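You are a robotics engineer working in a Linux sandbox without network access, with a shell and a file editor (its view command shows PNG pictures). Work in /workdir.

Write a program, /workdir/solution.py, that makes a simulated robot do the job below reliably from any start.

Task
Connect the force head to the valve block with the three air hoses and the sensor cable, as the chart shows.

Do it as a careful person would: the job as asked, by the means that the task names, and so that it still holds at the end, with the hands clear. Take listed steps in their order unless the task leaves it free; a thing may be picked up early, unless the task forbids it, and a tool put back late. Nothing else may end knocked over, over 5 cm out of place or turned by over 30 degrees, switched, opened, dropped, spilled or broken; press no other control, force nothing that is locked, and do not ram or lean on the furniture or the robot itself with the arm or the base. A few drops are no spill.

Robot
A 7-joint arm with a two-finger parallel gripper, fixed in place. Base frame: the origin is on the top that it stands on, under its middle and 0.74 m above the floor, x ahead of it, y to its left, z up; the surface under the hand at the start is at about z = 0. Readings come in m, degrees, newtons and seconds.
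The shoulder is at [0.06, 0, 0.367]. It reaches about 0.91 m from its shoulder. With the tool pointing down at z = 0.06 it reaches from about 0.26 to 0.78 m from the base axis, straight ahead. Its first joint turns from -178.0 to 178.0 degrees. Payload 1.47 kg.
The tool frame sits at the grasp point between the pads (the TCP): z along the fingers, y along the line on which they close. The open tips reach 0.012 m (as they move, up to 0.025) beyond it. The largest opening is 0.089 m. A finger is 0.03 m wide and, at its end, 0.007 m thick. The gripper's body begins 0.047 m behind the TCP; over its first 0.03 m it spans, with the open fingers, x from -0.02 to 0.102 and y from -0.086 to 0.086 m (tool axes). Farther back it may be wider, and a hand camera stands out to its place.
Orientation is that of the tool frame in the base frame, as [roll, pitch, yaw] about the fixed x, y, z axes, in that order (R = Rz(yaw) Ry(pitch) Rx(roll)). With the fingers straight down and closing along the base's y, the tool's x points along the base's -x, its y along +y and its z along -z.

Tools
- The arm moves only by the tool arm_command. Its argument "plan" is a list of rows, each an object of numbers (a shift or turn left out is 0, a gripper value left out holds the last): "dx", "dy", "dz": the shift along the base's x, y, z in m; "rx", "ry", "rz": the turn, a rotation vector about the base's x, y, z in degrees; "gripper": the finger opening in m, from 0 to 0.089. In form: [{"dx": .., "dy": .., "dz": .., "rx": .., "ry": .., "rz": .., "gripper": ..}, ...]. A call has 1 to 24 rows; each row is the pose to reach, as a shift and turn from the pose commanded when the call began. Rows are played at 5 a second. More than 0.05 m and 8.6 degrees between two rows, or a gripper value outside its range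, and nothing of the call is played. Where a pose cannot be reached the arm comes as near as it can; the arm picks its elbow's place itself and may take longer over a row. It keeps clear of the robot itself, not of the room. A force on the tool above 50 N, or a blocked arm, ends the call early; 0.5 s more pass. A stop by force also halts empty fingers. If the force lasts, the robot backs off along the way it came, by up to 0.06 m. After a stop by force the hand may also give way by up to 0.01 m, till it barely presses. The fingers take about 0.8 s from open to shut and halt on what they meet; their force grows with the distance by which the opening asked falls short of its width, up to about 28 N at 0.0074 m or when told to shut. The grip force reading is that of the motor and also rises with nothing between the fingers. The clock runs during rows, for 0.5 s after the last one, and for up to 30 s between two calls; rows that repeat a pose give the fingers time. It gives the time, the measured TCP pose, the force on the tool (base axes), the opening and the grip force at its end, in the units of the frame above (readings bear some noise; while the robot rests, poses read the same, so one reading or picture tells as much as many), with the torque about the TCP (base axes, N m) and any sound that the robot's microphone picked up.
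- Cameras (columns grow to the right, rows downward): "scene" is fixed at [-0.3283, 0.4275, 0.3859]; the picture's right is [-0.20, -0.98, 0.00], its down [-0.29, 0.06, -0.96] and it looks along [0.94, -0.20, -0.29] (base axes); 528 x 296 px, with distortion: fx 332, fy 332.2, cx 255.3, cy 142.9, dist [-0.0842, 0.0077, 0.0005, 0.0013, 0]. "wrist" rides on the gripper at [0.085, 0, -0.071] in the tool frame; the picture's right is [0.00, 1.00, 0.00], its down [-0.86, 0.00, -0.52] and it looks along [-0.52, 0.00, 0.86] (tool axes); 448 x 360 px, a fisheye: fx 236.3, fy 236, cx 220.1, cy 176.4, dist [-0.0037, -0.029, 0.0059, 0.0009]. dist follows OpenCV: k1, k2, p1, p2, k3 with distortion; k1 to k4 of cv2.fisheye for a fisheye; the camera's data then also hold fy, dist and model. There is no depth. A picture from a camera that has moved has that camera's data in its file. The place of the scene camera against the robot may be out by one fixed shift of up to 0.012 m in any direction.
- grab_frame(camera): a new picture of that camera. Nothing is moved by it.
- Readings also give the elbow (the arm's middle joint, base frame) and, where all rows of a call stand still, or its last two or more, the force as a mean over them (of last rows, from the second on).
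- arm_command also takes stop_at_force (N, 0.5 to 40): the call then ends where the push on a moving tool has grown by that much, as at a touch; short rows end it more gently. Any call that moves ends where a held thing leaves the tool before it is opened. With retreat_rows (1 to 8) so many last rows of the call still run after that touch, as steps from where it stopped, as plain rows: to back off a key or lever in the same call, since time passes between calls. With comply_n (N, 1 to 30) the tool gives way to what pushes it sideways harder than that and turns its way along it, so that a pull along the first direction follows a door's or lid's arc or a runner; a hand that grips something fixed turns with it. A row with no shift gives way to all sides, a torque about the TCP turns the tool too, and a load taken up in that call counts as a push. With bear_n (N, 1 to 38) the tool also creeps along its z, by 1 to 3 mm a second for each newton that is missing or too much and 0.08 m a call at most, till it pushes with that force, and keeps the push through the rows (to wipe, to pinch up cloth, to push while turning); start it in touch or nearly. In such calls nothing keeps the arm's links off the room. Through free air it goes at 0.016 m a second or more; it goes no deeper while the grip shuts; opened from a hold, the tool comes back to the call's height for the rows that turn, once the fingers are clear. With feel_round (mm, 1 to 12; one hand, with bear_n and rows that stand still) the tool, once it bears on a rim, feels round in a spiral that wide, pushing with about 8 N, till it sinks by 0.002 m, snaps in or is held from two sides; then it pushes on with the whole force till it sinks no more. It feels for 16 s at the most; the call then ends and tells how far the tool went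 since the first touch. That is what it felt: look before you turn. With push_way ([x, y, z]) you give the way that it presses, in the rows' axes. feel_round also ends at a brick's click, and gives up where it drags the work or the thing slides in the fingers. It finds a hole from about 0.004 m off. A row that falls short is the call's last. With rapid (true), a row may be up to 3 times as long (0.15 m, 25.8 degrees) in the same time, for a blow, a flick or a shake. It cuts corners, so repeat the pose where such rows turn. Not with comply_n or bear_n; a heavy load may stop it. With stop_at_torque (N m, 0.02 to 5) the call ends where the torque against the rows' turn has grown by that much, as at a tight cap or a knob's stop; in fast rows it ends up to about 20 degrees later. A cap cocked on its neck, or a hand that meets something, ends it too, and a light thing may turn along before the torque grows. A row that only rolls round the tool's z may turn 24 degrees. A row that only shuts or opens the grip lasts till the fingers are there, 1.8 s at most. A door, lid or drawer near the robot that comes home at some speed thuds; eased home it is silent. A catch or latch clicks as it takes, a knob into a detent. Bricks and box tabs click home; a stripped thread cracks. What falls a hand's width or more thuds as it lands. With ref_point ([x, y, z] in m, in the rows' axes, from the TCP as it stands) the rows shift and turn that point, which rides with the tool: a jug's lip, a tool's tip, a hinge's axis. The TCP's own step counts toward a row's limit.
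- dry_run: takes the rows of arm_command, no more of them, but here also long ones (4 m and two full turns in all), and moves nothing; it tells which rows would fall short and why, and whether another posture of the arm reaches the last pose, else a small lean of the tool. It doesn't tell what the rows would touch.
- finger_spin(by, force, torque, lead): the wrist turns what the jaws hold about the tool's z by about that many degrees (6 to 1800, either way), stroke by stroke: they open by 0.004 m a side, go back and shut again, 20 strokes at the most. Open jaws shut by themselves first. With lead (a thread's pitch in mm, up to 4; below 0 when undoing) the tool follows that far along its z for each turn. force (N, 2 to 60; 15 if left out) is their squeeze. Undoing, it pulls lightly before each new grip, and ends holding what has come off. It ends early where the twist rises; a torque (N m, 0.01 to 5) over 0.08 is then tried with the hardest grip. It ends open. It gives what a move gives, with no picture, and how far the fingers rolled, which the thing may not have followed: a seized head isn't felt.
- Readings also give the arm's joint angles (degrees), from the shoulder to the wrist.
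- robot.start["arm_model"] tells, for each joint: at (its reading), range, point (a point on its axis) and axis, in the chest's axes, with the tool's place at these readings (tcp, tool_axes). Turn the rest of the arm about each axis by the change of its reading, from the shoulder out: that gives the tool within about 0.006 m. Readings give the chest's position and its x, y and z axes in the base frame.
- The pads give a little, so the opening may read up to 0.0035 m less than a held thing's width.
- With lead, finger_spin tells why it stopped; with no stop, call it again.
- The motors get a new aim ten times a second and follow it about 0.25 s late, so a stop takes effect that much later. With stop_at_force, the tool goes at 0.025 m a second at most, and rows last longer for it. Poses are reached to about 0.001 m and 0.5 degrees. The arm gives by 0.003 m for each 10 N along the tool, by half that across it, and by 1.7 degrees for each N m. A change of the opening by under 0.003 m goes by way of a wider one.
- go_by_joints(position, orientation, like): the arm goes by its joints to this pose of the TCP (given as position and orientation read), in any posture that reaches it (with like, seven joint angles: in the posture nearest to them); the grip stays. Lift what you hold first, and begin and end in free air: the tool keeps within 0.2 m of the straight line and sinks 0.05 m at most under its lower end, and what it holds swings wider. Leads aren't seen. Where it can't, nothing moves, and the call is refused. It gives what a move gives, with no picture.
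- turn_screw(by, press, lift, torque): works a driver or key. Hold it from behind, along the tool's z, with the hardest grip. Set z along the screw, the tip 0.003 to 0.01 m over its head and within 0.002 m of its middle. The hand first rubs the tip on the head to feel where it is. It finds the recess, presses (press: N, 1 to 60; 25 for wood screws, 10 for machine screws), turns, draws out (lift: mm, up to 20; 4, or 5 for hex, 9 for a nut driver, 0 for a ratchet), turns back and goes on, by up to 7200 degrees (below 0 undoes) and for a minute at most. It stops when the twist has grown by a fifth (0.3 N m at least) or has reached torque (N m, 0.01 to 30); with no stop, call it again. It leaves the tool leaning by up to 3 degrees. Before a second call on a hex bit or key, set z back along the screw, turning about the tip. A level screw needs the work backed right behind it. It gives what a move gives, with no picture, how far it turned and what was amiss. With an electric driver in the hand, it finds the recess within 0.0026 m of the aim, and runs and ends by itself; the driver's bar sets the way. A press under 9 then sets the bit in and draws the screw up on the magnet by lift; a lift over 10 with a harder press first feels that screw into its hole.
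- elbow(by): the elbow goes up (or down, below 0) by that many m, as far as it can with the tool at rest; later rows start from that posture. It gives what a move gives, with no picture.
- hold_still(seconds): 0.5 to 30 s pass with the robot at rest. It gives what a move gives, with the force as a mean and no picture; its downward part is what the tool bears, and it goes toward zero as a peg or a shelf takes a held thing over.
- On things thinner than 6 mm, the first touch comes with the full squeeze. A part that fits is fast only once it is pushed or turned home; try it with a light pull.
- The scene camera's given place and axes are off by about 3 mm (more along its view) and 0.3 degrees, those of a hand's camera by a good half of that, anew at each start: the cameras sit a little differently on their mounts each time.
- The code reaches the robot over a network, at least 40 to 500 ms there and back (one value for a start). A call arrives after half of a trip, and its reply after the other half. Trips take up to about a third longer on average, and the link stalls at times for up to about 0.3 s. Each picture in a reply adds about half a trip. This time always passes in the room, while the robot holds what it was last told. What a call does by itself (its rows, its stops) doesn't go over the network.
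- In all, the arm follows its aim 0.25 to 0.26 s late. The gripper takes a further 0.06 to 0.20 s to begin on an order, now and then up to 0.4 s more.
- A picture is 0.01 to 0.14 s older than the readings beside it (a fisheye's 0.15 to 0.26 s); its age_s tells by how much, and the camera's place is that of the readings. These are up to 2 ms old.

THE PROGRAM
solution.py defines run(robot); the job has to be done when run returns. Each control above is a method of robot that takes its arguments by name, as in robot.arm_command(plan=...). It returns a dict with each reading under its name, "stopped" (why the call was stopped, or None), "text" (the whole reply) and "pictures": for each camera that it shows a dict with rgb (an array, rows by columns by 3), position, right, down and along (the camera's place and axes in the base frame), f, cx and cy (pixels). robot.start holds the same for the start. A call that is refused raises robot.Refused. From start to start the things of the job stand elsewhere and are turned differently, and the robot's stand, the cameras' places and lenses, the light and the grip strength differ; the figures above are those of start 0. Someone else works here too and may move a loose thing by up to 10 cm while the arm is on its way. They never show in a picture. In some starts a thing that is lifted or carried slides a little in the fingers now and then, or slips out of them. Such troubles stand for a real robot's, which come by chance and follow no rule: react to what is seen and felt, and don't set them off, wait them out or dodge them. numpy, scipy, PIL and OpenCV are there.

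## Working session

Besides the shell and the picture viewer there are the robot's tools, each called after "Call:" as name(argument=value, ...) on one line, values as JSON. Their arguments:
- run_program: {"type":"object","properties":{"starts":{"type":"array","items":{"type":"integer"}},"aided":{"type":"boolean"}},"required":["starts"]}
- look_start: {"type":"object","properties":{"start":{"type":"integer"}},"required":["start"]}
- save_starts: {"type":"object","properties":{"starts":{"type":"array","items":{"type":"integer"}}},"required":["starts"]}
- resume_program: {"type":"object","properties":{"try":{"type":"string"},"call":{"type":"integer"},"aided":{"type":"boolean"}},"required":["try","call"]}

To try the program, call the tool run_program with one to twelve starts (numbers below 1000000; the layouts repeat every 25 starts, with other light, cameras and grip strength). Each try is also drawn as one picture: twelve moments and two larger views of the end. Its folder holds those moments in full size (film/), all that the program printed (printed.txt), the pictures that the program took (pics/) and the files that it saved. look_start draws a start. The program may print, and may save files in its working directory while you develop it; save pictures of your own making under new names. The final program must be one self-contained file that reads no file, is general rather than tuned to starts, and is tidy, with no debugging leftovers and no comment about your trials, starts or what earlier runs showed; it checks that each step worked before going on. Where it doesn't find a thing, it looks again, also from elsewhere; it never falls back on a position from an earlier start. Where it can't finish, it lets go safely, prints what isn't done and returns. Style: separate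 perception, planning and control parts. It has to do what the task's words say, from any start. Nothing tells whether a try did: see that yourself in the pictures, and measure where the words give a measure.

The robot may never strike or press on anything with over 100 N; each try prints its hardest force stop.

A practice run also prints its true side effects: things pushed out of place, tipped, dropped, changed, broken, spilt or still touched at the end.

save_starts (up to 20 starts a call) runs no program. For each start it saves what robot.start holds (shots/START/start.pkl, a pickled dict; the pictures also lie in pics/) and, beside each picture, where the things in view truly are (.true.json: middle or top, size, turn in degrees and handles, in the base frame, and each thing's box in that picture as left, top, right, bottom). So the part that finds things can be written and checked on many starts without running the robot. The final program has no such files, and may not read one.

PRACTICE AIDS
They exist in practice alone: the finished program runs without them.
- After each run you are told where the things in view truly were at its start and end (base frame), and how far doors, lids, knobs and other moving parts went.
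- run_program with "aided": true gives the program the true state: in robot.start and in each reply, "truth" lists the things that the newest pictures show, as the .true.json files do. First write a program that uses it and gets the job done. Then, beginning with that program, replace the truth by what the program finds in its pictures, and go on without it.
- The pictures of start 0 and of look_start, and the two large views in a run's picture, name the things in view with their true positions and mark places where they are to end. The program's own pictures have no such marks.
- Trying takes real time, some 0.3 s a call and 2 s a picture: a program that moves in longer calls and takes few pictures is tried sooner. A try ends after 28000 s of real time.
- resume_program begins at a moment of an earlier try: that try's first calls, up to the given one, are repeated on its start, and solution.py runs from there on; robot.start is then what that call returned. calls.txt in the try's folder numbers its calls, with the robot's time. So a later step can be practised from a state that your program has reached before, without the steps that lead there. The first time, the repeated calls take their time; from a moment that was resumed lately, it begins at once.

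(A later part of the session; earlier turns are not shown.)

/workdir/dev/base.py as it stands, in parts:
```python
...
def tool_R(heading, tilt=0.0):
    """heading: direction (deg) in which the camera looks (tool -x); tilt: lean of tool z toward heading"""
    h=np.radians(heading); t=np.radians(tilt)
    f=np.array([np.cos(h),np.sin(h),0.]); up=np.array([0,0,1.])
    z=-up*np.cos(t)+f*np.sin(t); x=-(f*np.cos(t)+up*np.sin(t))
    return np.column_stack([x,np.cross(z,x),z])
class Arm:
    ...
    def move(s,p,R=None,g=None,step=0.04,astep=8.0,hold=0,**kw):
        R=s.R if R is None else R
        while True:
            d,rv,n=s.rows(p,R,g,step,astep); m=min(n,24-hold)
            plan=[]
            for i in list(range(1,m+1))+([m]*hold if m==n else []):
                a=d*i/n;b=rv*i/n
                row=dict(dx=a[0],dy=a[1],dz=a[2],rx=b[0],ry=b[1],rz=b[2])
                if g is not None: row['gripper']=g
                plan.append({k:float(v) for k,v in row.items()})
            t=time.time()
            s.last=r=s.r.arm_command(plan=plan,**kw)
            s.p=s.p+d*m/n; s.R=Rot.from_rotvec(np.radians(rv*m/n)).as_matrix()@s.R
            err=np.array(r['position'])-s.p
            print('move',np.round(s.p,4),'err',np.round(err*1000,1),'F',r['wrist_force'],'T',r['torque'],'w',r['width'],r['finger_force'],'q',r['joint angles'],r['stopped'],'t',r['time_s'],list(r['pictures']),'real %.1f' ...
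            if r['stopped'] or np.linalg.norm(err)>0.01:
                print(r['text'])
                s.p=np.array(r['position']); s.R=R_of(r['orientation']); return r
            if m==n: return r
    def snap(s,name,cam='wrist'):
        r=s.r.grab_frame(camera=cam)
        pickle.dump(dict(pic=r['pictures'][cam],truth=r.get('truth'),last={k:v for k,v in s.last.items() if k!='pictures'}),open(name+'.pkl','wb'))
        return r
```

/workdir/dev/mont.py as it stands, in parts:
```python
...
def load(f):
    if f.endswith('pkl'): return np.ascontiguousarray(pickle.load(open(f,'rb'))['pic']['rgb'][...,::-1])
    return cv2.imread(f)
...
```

View /workdir/tmp/a.png

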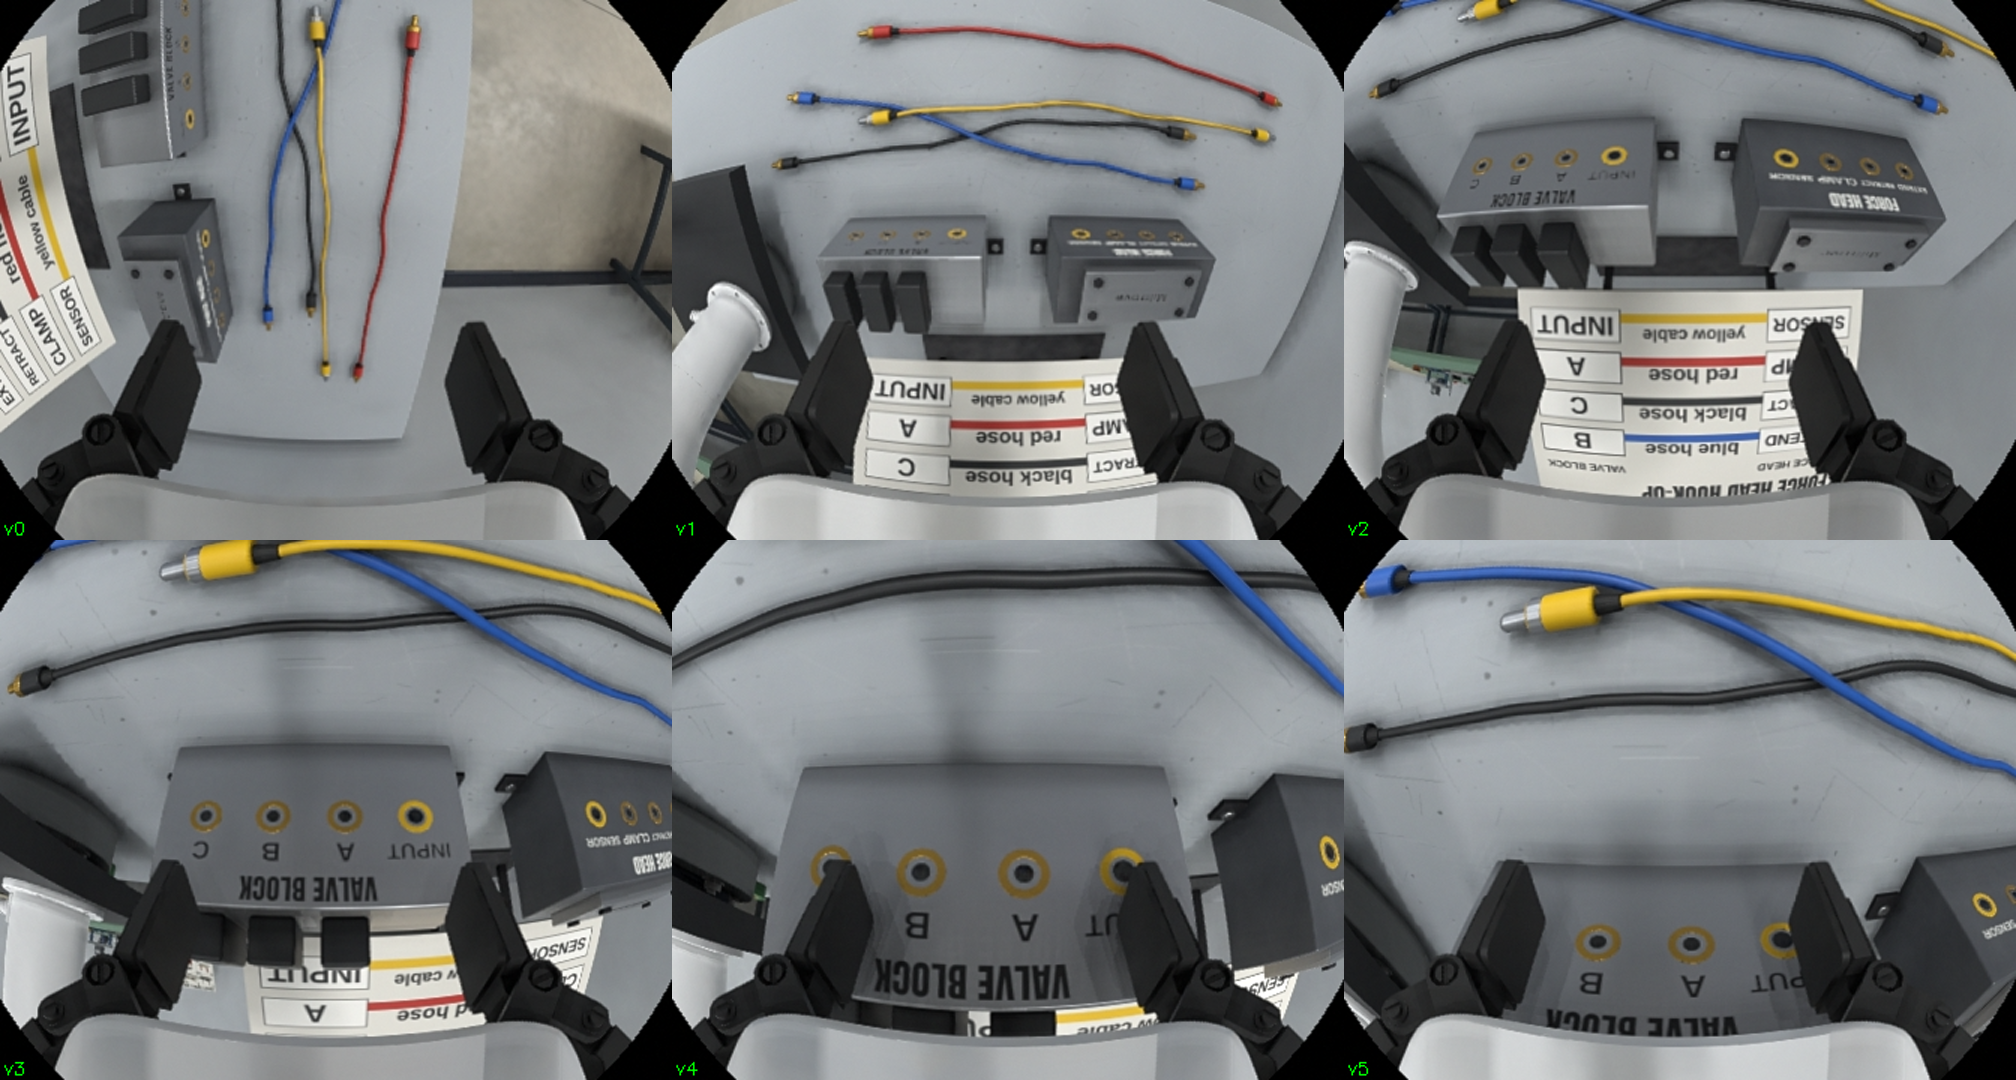

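View /workdir/tmp/b.png

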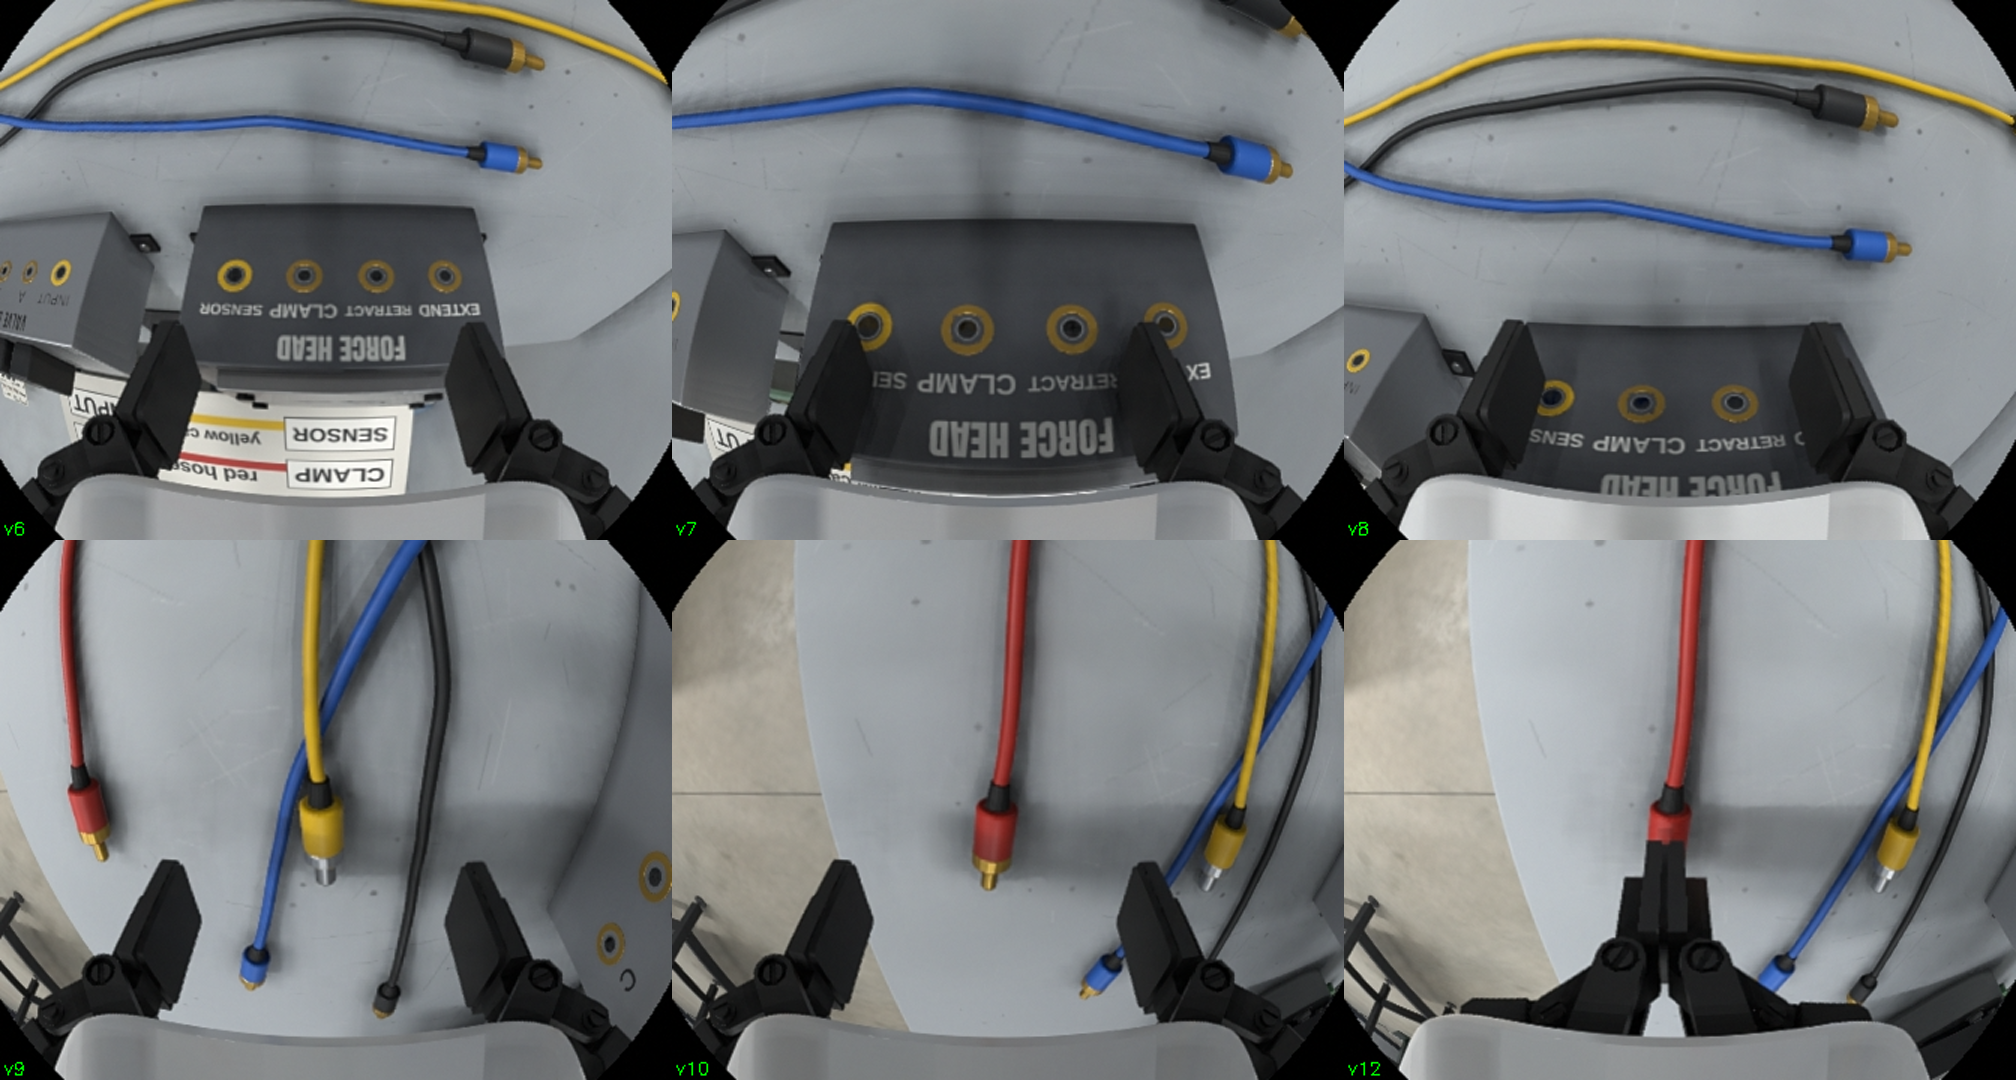

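```bash
cd /workdir; cat > dev/cam.py <<'EOF'
import numpy as np, cv2, pickle
class View:
    def __init__(s,pic):
        s.rgb=pic['rgb']; s.o=np.array(pic['position'],float)
        M=np.column_stack([pic['right'],pic['down'],pic['along']]).astype(float)
        u,_,vt=np.linalg.svd(M); s.R=u@vt
        s.fx=pic['f']; s.fy=pic.get('fy',pic['f']); s.cx=pic['cx']; s.cy=pic['cy']; s.k=np.array(pic.get('dist',[0]*5),float); s.fish=pic.get('model')=='fisheye'
    def project(s,P):
        c=(np.asarray(P,float)-s.o)@s.R
        x,y,z=c[...,0],c[...,1],c[...,2]; k=s.k
        if s.fish:
            r=np.hypot(x,y)+1e-12; t=np.arctan2(r,z); t2=t*t
            d=t*(1+t2*(k[0]+t2*(k[1]+t2*(k[2]+t2*k[3]))))/r
            u,v=x*d,y*d
        else:
            a,b=x/z,y/z; r2=a*a+b*b; g=1+r2*(k[0]+r2*(k[1]+r2*k[4]))
            u=a*g+2*k[2]*a*b+k[3]*(r2+2*a*a); v=b*g+k[2]*(r2+2*b*b)+2*k[3]*a*b
        return np.stack([s.fx*u+s.cx,s.fy*v+s.cy],-1)
    def ray(s,uv):
        uv=np.asarray(uv,float); u=(uv[...,0]-s.cx)/s.fx; v=(uv[...,1]-s.cy)/s.fy; k=s.k
        if s.fish:
            d=np.hypot(u,v)+1e-12; t=d.copy()
            for _ in range(12):
                t2=t*t; t=d/(1+t2*(k[0]+t2*(k[1]+t2*(k[2]+t2*k[3]))))
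            c=np.stack([u/d*np.sin(t),v/d*np.sin(t),np.cos(t)],-1)
        else:
            p=cv2.undistortPoints(np.stack([u,v],-1).reshape(-1,1,2),np.eye(3),k).reshape(uv.shape)
            c=np.concatenate([p,np.ones(p.shape[:-1]+(1,))],-1); c/=np.linalg.norm(c,axis=-1,keepdims=True)
        return c@s.R.T
    def onz(s,uv,z):
        d=s.ray(uv); return s.o+d*((z-s.o[2])/d[...,2])[...,None]
    def warp(s,P):
        m=s.project(P).astype(np.float32)
        return cv2.remap(s.rgb,m[...,0],m[...,1],cv2.INTER_CUBIC)
def tri(obs):
    A=np.zeros((3,3));b=np.zeros(3)
    for v,uv in obs:
        d=v.ray(uv); M=np.eye(3)-np.outer(d,d); A+=M; b+=M@v.o
    P=np.linalg.solve(A,b)
    return P,[np.round(v.project(P)-uv,1) for v,uv in obs]
def lv(f): return View(pickle.load(open(f,'rb'))['pic'])
def grid(o,a,b,na,nb,res):
    i,j=np.meshgrid(np.arange(na)*res,np.arange(nb)*res)
    return np.array(o)+i[...,None]*np.array(a)+j[...,None]*np.array(b)
EOF
python3 - <<'EOF'
import sys; sys.path.insert(0,'dev')
from cam import *
D='runs/004_start0/'
V={i:lv(D+f'v{i}.pkl') for i in range(13)}
def blobs(v):
    r=v.rgb.astype(np.float32); m=((r[...,0]+r[...,1])/2-r[...,2]>25)&(r[...,1]>0.6*r[...,0])
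    cs,h=cv2.findContours(m.astype(np.uint8),cv2.RETR_EXTERNAL,cv2.CHAIN_APPROX_NONE)
    out=[]
    for c in cs:
        if len(c)>15:
            e=cv2.fitEllipse(c)
            if e[1][1]<1.8*e[1][0]: out.append(np.round([*e[0],*e[1]],1))
    return sorted(out,key=lambda a:a[0])
for i in range(1,9): print(i,*blobs(V[i]))
EOF
```

```text
1 [80.3 64.4  5.   6.6] [138.7  77.8  10.1  14.5] [343.8  89.5   5.9   7.9] [393.   89.6   8.2  10.5]
2 [19.8 61.6  5.1  6.9] [ 90.2 111.8   6.3   8.8] [ 92.6 109.3   5.9  10.6] [94.7  5.7 12.2 20.2] [118.2 107.6   8.7  14.4] [147.5 105.2   9.7  15.1] [179.7 103.4  12.5  17.7] [294.2 105.1  11.8  17.3] [323.8 107.9   8.4  12.9] [398.2  72.2   4.7   5.8] [401.3  33.4   7.1  10. ]
3 [ 9.9 97.5  8.6 12.7] [137.  183.9  18.4  21.4] [151.1  12.4  26.4  43.4] [181.7 184.   20.2  22.3] [229.4 184.   20.4  22.9] [276.5 183.9  21.6  24. ] [396.9 182.4  12.7  19. ] [434.9 178.3   4.9   7.4]
4 [104.5 216.9  21.4  27.1] [165.7 221.3  30.9  32.4] [234.2 222.3  32.1  33.7] [299.3 219.6  27.1  28.9]
5 [149.9  45.5  28.7  44.2] [168.8 268.   23.6  29.3] [231.2 269.6  23.9  30.4] [290.5 266.7  21.5  25.2] [426.8 243.   12.6  19.2]
6 [ 18.3 184.7   5.7   7.7] [ 20.1 179.    6.6  10.2] [ 40.1 181.4  11.9  18.9] [156.2 183.3  20.9  24. ] [202.5 183.6  20.9  23.2] [250.4 183.8  20.7  23.2] [296.1 183.9  19.4  22. ] [348.4  38.8  19.4  25.6] [351.4 107.6  14.7  16.4] [411.  -92.4 237.7 401.5]
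7 [116.5 311.    5.6   6.7] [131.7 216.6  27.6  29.4] [196.4 219.4  32.6  34. ] [266.2 219.   31.8  33.2] [329.  216.   23.6  28.7] [403.8 111.6  16.6  20.9] [413.6  18.2  12.2  15.6]
8 [  9.1 240.   11.8  19.4] [139.9 265.1  21.4  25.6] [197.9 268.8  23.7  30.1] [260.3 268.5  23.4  29.6] [354.6  76.5  20.6  25.4] [368.  165.4  16.   17.9]
```

```bash
cd /workdir; python3 - <<'EOF'
import sys; sys.path.insert(0,'dev')
from cam import *
np.set_printoptions(precision=4,suppress=True)
D='runs/004_start0/'
V={i:lv(D+f'v{i}.pkl') for i in range(13)}
P={'INPUT':[(2,(179.7,103.4)),(3,(276.5,183.9)),(6,(40.1,181.4)),(8,(9.1,240))],
'A':[(2,(147.5,105.2)),(3,(229.4,184)),(4,(234.2,222.3)),(5,(231.2,269.6))],
'B':[(2,(118.2,107.6)),(3,(181.7,184)),(4,(165.7,221.3)),(5,(168.8,268))],
'C':[(2,(92,110.5)),(3,(137,183.9))],
'SENSOR':[(2,(294.2,105.1)),(3,(396.9,182.4)),(5,(426.8,243)),(6,(156.2,183.3))],
'CLAMP':[(2,(323.8,107.9)),(6,(202.5,183.6)),(7,(196.4,219.4)),(8,(197.9,268.8))],
'RETR':[(6,(250.4,183.8)),(7,(266.2,219)),(8,(260.3,268.5))],
'EXT':[(6,(296.1,183.9)),(2,(373,113))]}
Q={}
for k,o in P.items():
    p,e=tri([(V[i],np.array(u)) for i,u in o]); print(k,p,*e); Q[k]=p
ims=[]
for a,b,vi in [('INPUT','B',3),('RETR','SENSOR',6),('INPUT','B',4),('RETR','SENSOR',7)]:
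    u=Q[b]-Q[a]; u[2]=0; u/=np.linalg.norm(u); print(u)
    o=Q[a]-u*(0.04 if a=='INPUT' else 0.07); o[2]=0.11
    ims.append(V[vi].warp(grid(o,u,[0,0,-1],900,600,0.0002))[...,::-1])
cv2.imwrite('tmp/a.png',np.vstack([np.hstack(ims[:2]),np.hstack(ims[2:])]))
ims=[]
for vi,c in [(9,(0.307,0.239)),(10,(0.313,0.345)),(5,(0.307,0.239)),(8,(0.705,0.161))]:
    ims.append(V[vi].warp(grid([c[0]-0.045,c[1]+0.025,0.0075],[1,0,0],[0,-1,0],900,500,0.0001))[...,::-1])
cv2.imwrite('tmp/b.png',np.vstack([np.hstack(ims[:2]),np.hstack(ims[2:])]))
EOF
```

```text
INPUT [0.3991 0.1053 0.0556] [-0.2  0.5] [ 0.3 -0.3] [-0.2  0.4] [ 0.3 -0.7]
A [0.357  0.1057 0.0563] [-0.3  0.6] [0.4 0.3] [ 0.2 -0.3] [-0.1 -1.1]
B [0.3153 0.1058 0.0562] [-0.3  0.5] [0.6 0.2] [-0.3 -0.2] [ 0.1 -1. ]
C [0.2734 0.106  0.0559] [-0.4  0.2] [ 0.5 -0.4]
SENSOR [0.5439 0.1047 0.0554] [-0.1  0.6] [ 0.1 -0.2] [ 0.1 -0.8] [-0.1  0.1]
CLAMP [0.5856 0.1056 0.0561] [-0.2  0.1] [-0.8  0.2] [0.4 0.9] [ 1.1 -1.2]
RETR [0.6282 0.1008 0.0538] [-1.   0.2] [ 0.2 -0.4] [1.1 0. ]
EXT [0.6695 0.1077 0.0568] [-0.5 -0.7] [0.3 0.4]
[-1.      0.0048  0.    ]
[-0.9989  0.0466  0.    ]
[-1.      0.0048  0.    ]
[-0.9989  0.0466  0.    ]
```

View /workdir/tmp/a.png

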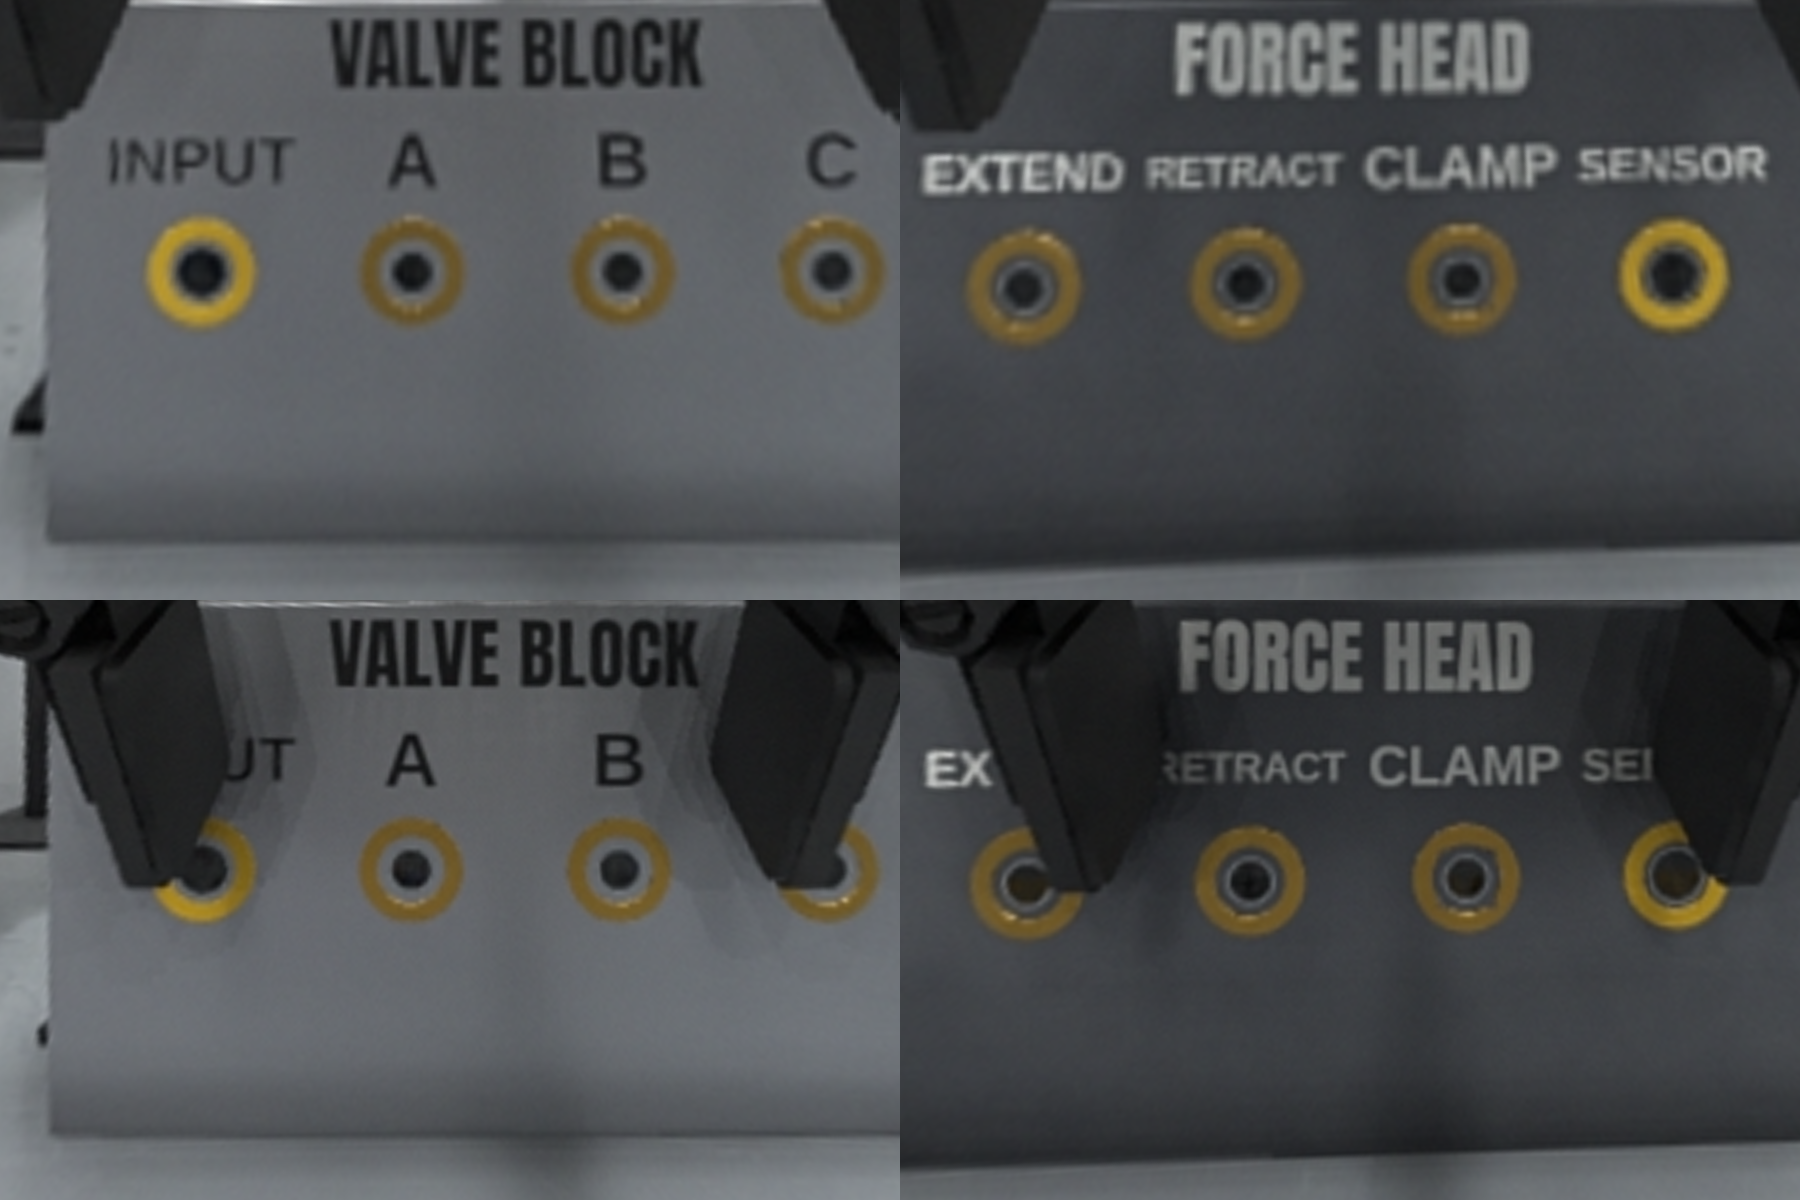

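View /workdir/tmp/b.png

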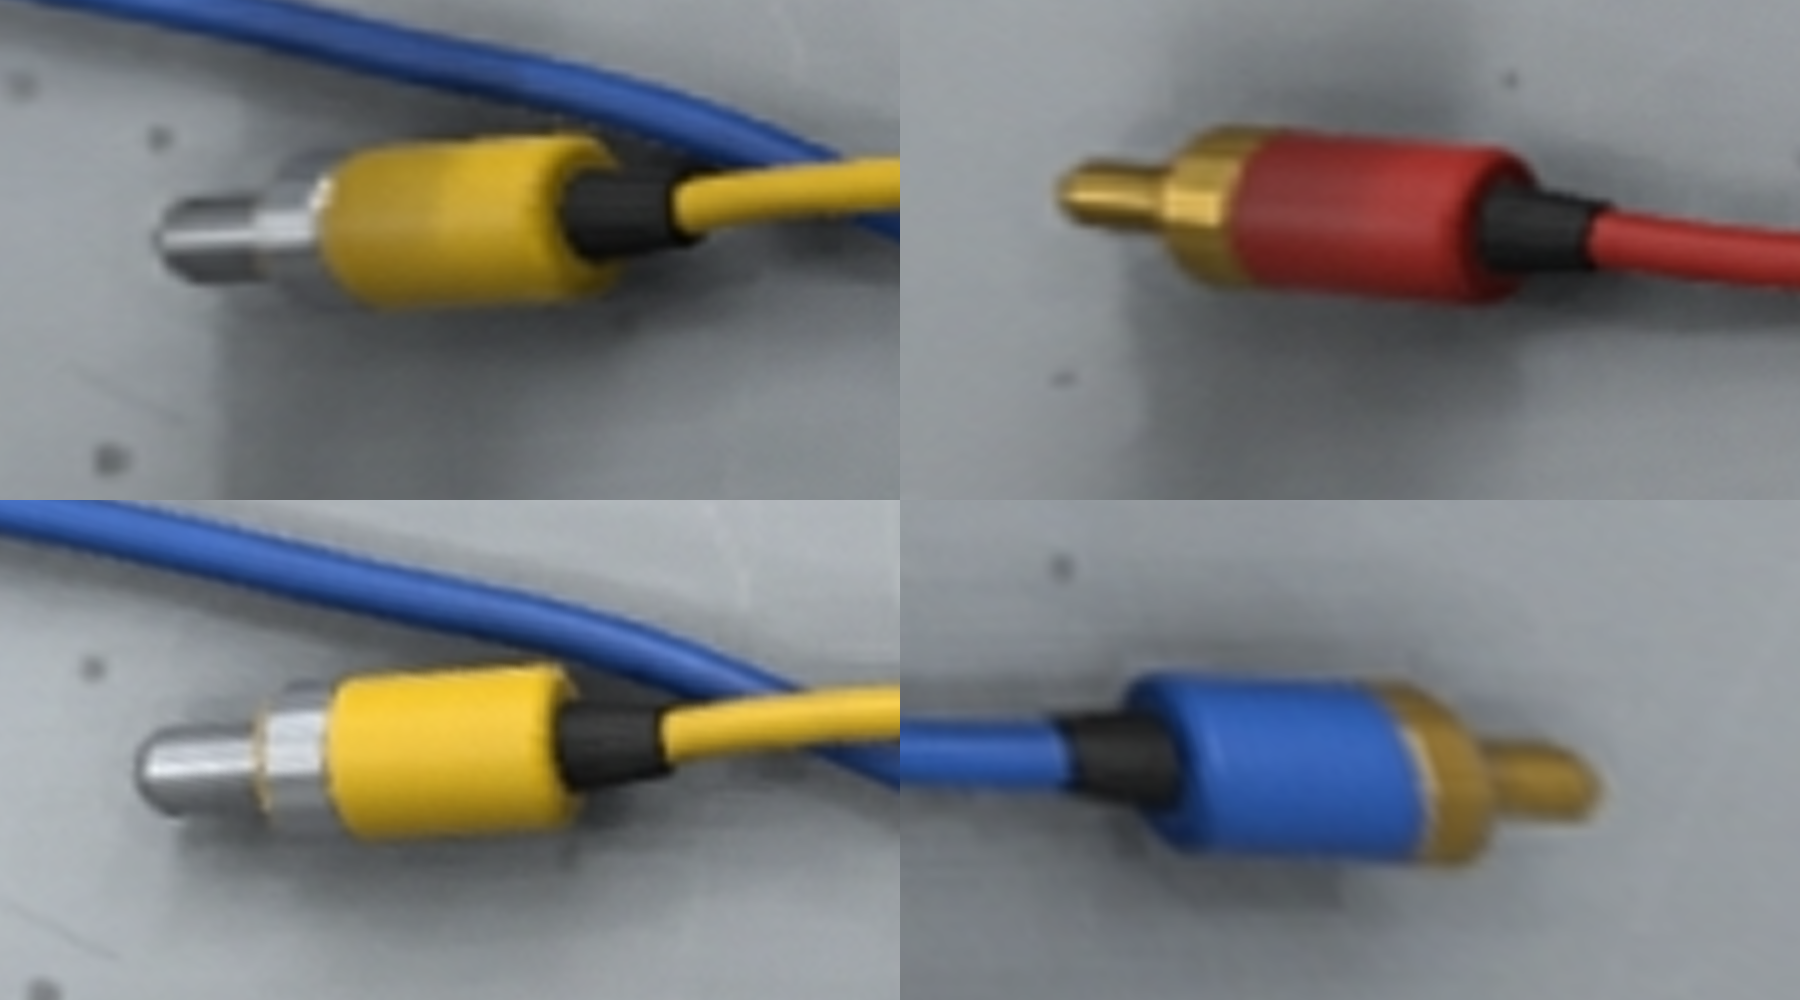

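```bash
cd /workdir; sed -i "s/r\['stopped'\],'t',r\['time_s'\],list(r\['pictures'\]),'real %.1f'%(time.time()-t))/r['stopped'],'t',r['time_s'],{k:v for k,v in r.items() if k not in STD})/" dev/base.py
cat >> dev/base.py <<'EOF'
STD={'stopped', 'text', 'time_s', 'position', 'orientation', 'wrist_force', 'torque', 'width', 'finger_force', 'joint angles', 'elbow', "joints allow a turn about the tool's z of", 'chest position', 'chest axes', 'truth', 'pictures'}
def hd(h): return np.array([np.cos(np.radians(h)),np.sin(np.radians(h)),0])
EOF
cat dev/base.py > solution.py; cat >> solution.py <<'EOF'
def plug(a,c,h,port,name):
    c=np.array([c[0],c[1],0])-hd(h)*0.003
    a.move(c+[0,0,0.15],tool_R(-90 if abs(h)>150 else h),g=0.035)
    a.move(c+[0,0,0.08],tool_R(h),g=0.035,hold=2); a.snap(name+'0')
    a.move(c+[0,0,0.035],g=0.030,hold=2); a.snap(name+'1')
    a.move(c+[0,0,0.015],stop_at_force=3); 
    print('touch',a.last['position'])
    z=a.last['position'][2]
    a.move(c+[0,0,z+0.003],hold=2); a.snap(name+'2')
    a.move(a.p,g=0.0,hold=4); a.snap(name+'3')
    zg=a.last['position'][2]
    a.move(a.p+[0,0,0.06],hold=2); a.snap(name+'4')
    port=np.array(port)+[0,0,zg-0.0075]
    a.move(port+[0,0.07,0.01],tool_R(-90),hold=2); a.snap(name+'5'); a.snap(name+'5s','scene')
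    a.move(port+[0,0.045,0.0],hold=2); a.snap(name+'6')
    for i in range(40,12,-1):
        r=a.move(port+[0,i*0.001,0.0],hold=2)
        if i%4==0: a.snap(name+'i%d'%i)
        if abs(r['wrist_force'][1])>28: break
    a.snap(name+'7')
    for k in range(12):
        r=a.move(a.p+[0,0.001,0],hold=2)
        if r['wrist_force'][1]<-8: break
    a.snap(name+'8')
    a.move(a.p+[0,-0.001,0],hold=2)
    a.move(a.p,g=0.035,hold=4); a.snap(name+'9')
    a.move(a.p+[0,0.01,0.08],hold=1); a.snap(name+'10')
    a.move([0.45,0.2,0.33],g=0.089); a.snap(name+'11'); a.snap(name+'11s','scene')
def run(robot):
    a=Arm(robot)
    a.move([0.45,0.25,0.35],tool_R(-90))
    plug(a,(0.313,0.345),171,(0.357,0.1057,0.055),'r')
    plug(a,(0.307,0.239),-176,(0.399,0.1055,0.055),'y')
EOF
```

```text
(no output)
```

Call:
run_program(starts=[0], aided=true)

```text
start 0: the program ran to its end; ended at 149 s after 149 calls; force stops 0; side effects: none; picture: runs/005_start0/film.png
truly, at the start (base frame, m): red air hose middle [0.57, 0.325, 0.004]; red coupling middle [0.828, 0.304, 0.007], turned 82.0 degrees; red coupling middle [0.313, 0.345, 0.007], turned 81.0 degrees; blue air hose middle [0.453, 0.208, 0.005]; blue coupling middle [0.705, 0.161, 0.007], turned 84.0 degrees; blue coupling middle [0.206, 0.279, 0.007], turned 75.0 degrees; yellow sensor cable middle [0.565, 0.246, 0.004]; yellow connector middle [0.823, 0.248, 0.007], turned 88.0 degrees; yellow connector middle [0.307, 0.239, 0.008], turned -176.0 degrees; black air hose middle [0.421, 0.212, 0.004]; black coupling middle [0.677, 0.227, 0.007], turned 84.0 degrees; black coupling middle [0.164, 0.195, 0.007], turned 84.0 degrees
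truly, at the end (base frame, m): red air hose middle [0.525, 0.255, 0.009]; red coupling middle [0.772, 0.328, 0.007], turned 97.0 degrees; red coupling middle [0.289, 0.155, 0.008], turned -151.0 degrees; blue air hose middle [0.453, 0.208, 0.005]; blue coupling middle [0.705, 0.161, 0.007], turned 81.0 degrees; blue coupling middle [0.205, 0.279, 0.007], turned 67.0 degrees; yellow sensor cable middle [0.576, 0.24, 0.015]; yellow connector middle [0.826, 0.247, 0.007], turned -83.0 degrees; yellow connector middle [0.403, 0.122, 0.055], turned -139.0 degrees; black air hose middle [0.421, 0.212, 0.004]; black coupling middle [0.677, 0.227, 0.007], turned 83.0 degrees; black coupling middle [0.164, 0.195, 0.007], turned 85.0 degrees

move [0.399  0.1225 0.0803] err [ 3.3 -1.   1.7] F [2.7, 15.9, 0.0] T [0.26, -0.09, 0.02] w 0.0148 27.9 q [20.2, 13.8, -0.4, 151.4, 3.7, 13.9, -74.6] None t 132.2 {'mean force': [2.88, 16.01, 0.51]}
move [0.399  0.1235 0.0803] err [ 3.3 -2.   1.6] F [4.7, 15.0, -0.2] T [0.2, -0.13, 0.0] w 0.0148 27.3 q [20.2, 13.8, -0.5, 151.4, 3.7, 13.8, -74.5] None t 133.4 {'mean force': [3.91, 13.96, -0.07]}
move [0.399  0.1245 0.0803] err [ 3.3 -3.   1.6] F [3.7, 12.0, 0.0] T [0.24, -0.11, 0.06] w 0.0148 27.6 q [20.3, 13.8, -0.5, 151.4, 3.6, 13.9, -74.3] None t 134.6 {'mean force': [3.75, 12.24, 0.66]}
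move [0.399  0.1255 0.0803] err [ 3.4 -3.9  1.6] F [4.4, 10.3, 0.7] T [0.17, -0.12, 0.07] w 0.0148 27.9 q [20.5, 13.9, -0.7, 151.3, 3.4, 14.0, -74.0] None t 135.8 {'mean force': [3.33, 10.71, 1.18]}
move [0.399  0.1265 0.0803] err [ 3.4 -4.9  1.6] F [4.6, 8.7, 0.0] T [0.11, -0.15, 0.13] w 0.0148 28.0 q [20.7, 13.9, -0.9, 151.4, 3.2, 13.9, -73.7] None t 136.9 {'mean force': [4.76, 8.26, 0.83]}
move [0.399  0.1275 0.0803] err [ 3.4 -5.9  1.5] F [4.1, 7.1, 1.0] T [0.08, -0.09, 0.1] w 0.0148 27.3 q [20.9, 13.9, -1.1, 151.3, 3.0, 14.0, -73.3] None t 138.1 {'mean force': [4.77, 6.98, 1.32]}
move [0.399  0.1285 0.0803] err [ 3.5 -6.8  1.5] F [4.1, 4.4, 1.3] T [0.03, -0.08, 0.08] w 0.0148 28.0 q [21.2, 13.9, -1.3, 151.2, 2.8, 14.1, -73.0] None t 139.3 {'mean force': [4.24, 4.9, 1.92]}
move [0.399  0.1295 0.0803] err [ 3.5 -7.7  1.4] F [4.4, 3.7, 2.2] T [-0.05, -0.14, 0.09] w 0.0148 28.1 q [21.4, 14.0, -1.5, 151.1, 2.6, 14.2, -72.7] None t 140.4 {'mean force': [4.11, 3.25, 2.58]}
move [0.399  0.1305 0.0803] err [ 3.5 -8.7  1.4] F [6.2, 2.0, -0.1] T [-0.06, -0.18, 0.13] w 0.0148 27.4 q [21.6, 14.0, -1.7, 151.2, 2.3, 14.2, -72.4] None t 141.6 {'mean force': [6.19, 0.36, -0.4]}
move [0.399  0.1295 0.0803] err [ 3.5 -7.7  1.4] F [6.0, 2.8, 1.9] T [-0.11, -0.14, 0.11] w 0.0148 28.2 q [21.6, 13.9, -1.7, 151.2, 2.3, 14.1, -72.4] None t 142.9 {'mean force': [5.68, 2.36, 1.94]}
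move [0.399  0.1295 0.0803] err [ 3.4 -7.8  1.2] F [0.4, -0.8, 0.6] T [0.0, 0.03, 0.02] w 0.0348 0.0 q [21.9, 14.0, -1.9, 151.2, 1.8, 14.2, -71.9] None t 145.2 {'mean force': [-0.07, 0.17, -0.07]}
move [0.399  0.1395 0.1603] err [-1.7 -9.2 -1.2] F [0.2, 0.0, 0.3] T [-0.01, -0.01, 0.02] w 0.0348 0.1 q [22.4, -1.6, -1.4, 151.1, 0.9, 30.4, -69.9] None t 146.7 {}
move [0.45 0.2  0.33] err [-3.  -8.7 -2.7] F [0.5, 0.7, 0.0] T [0.04, -0.02, -0.02] w 0.089 0.1 q [24.2, -7.0, 1.9, 124.6, 0.6, 62.5, -64.2] None t 148.4 {}
```

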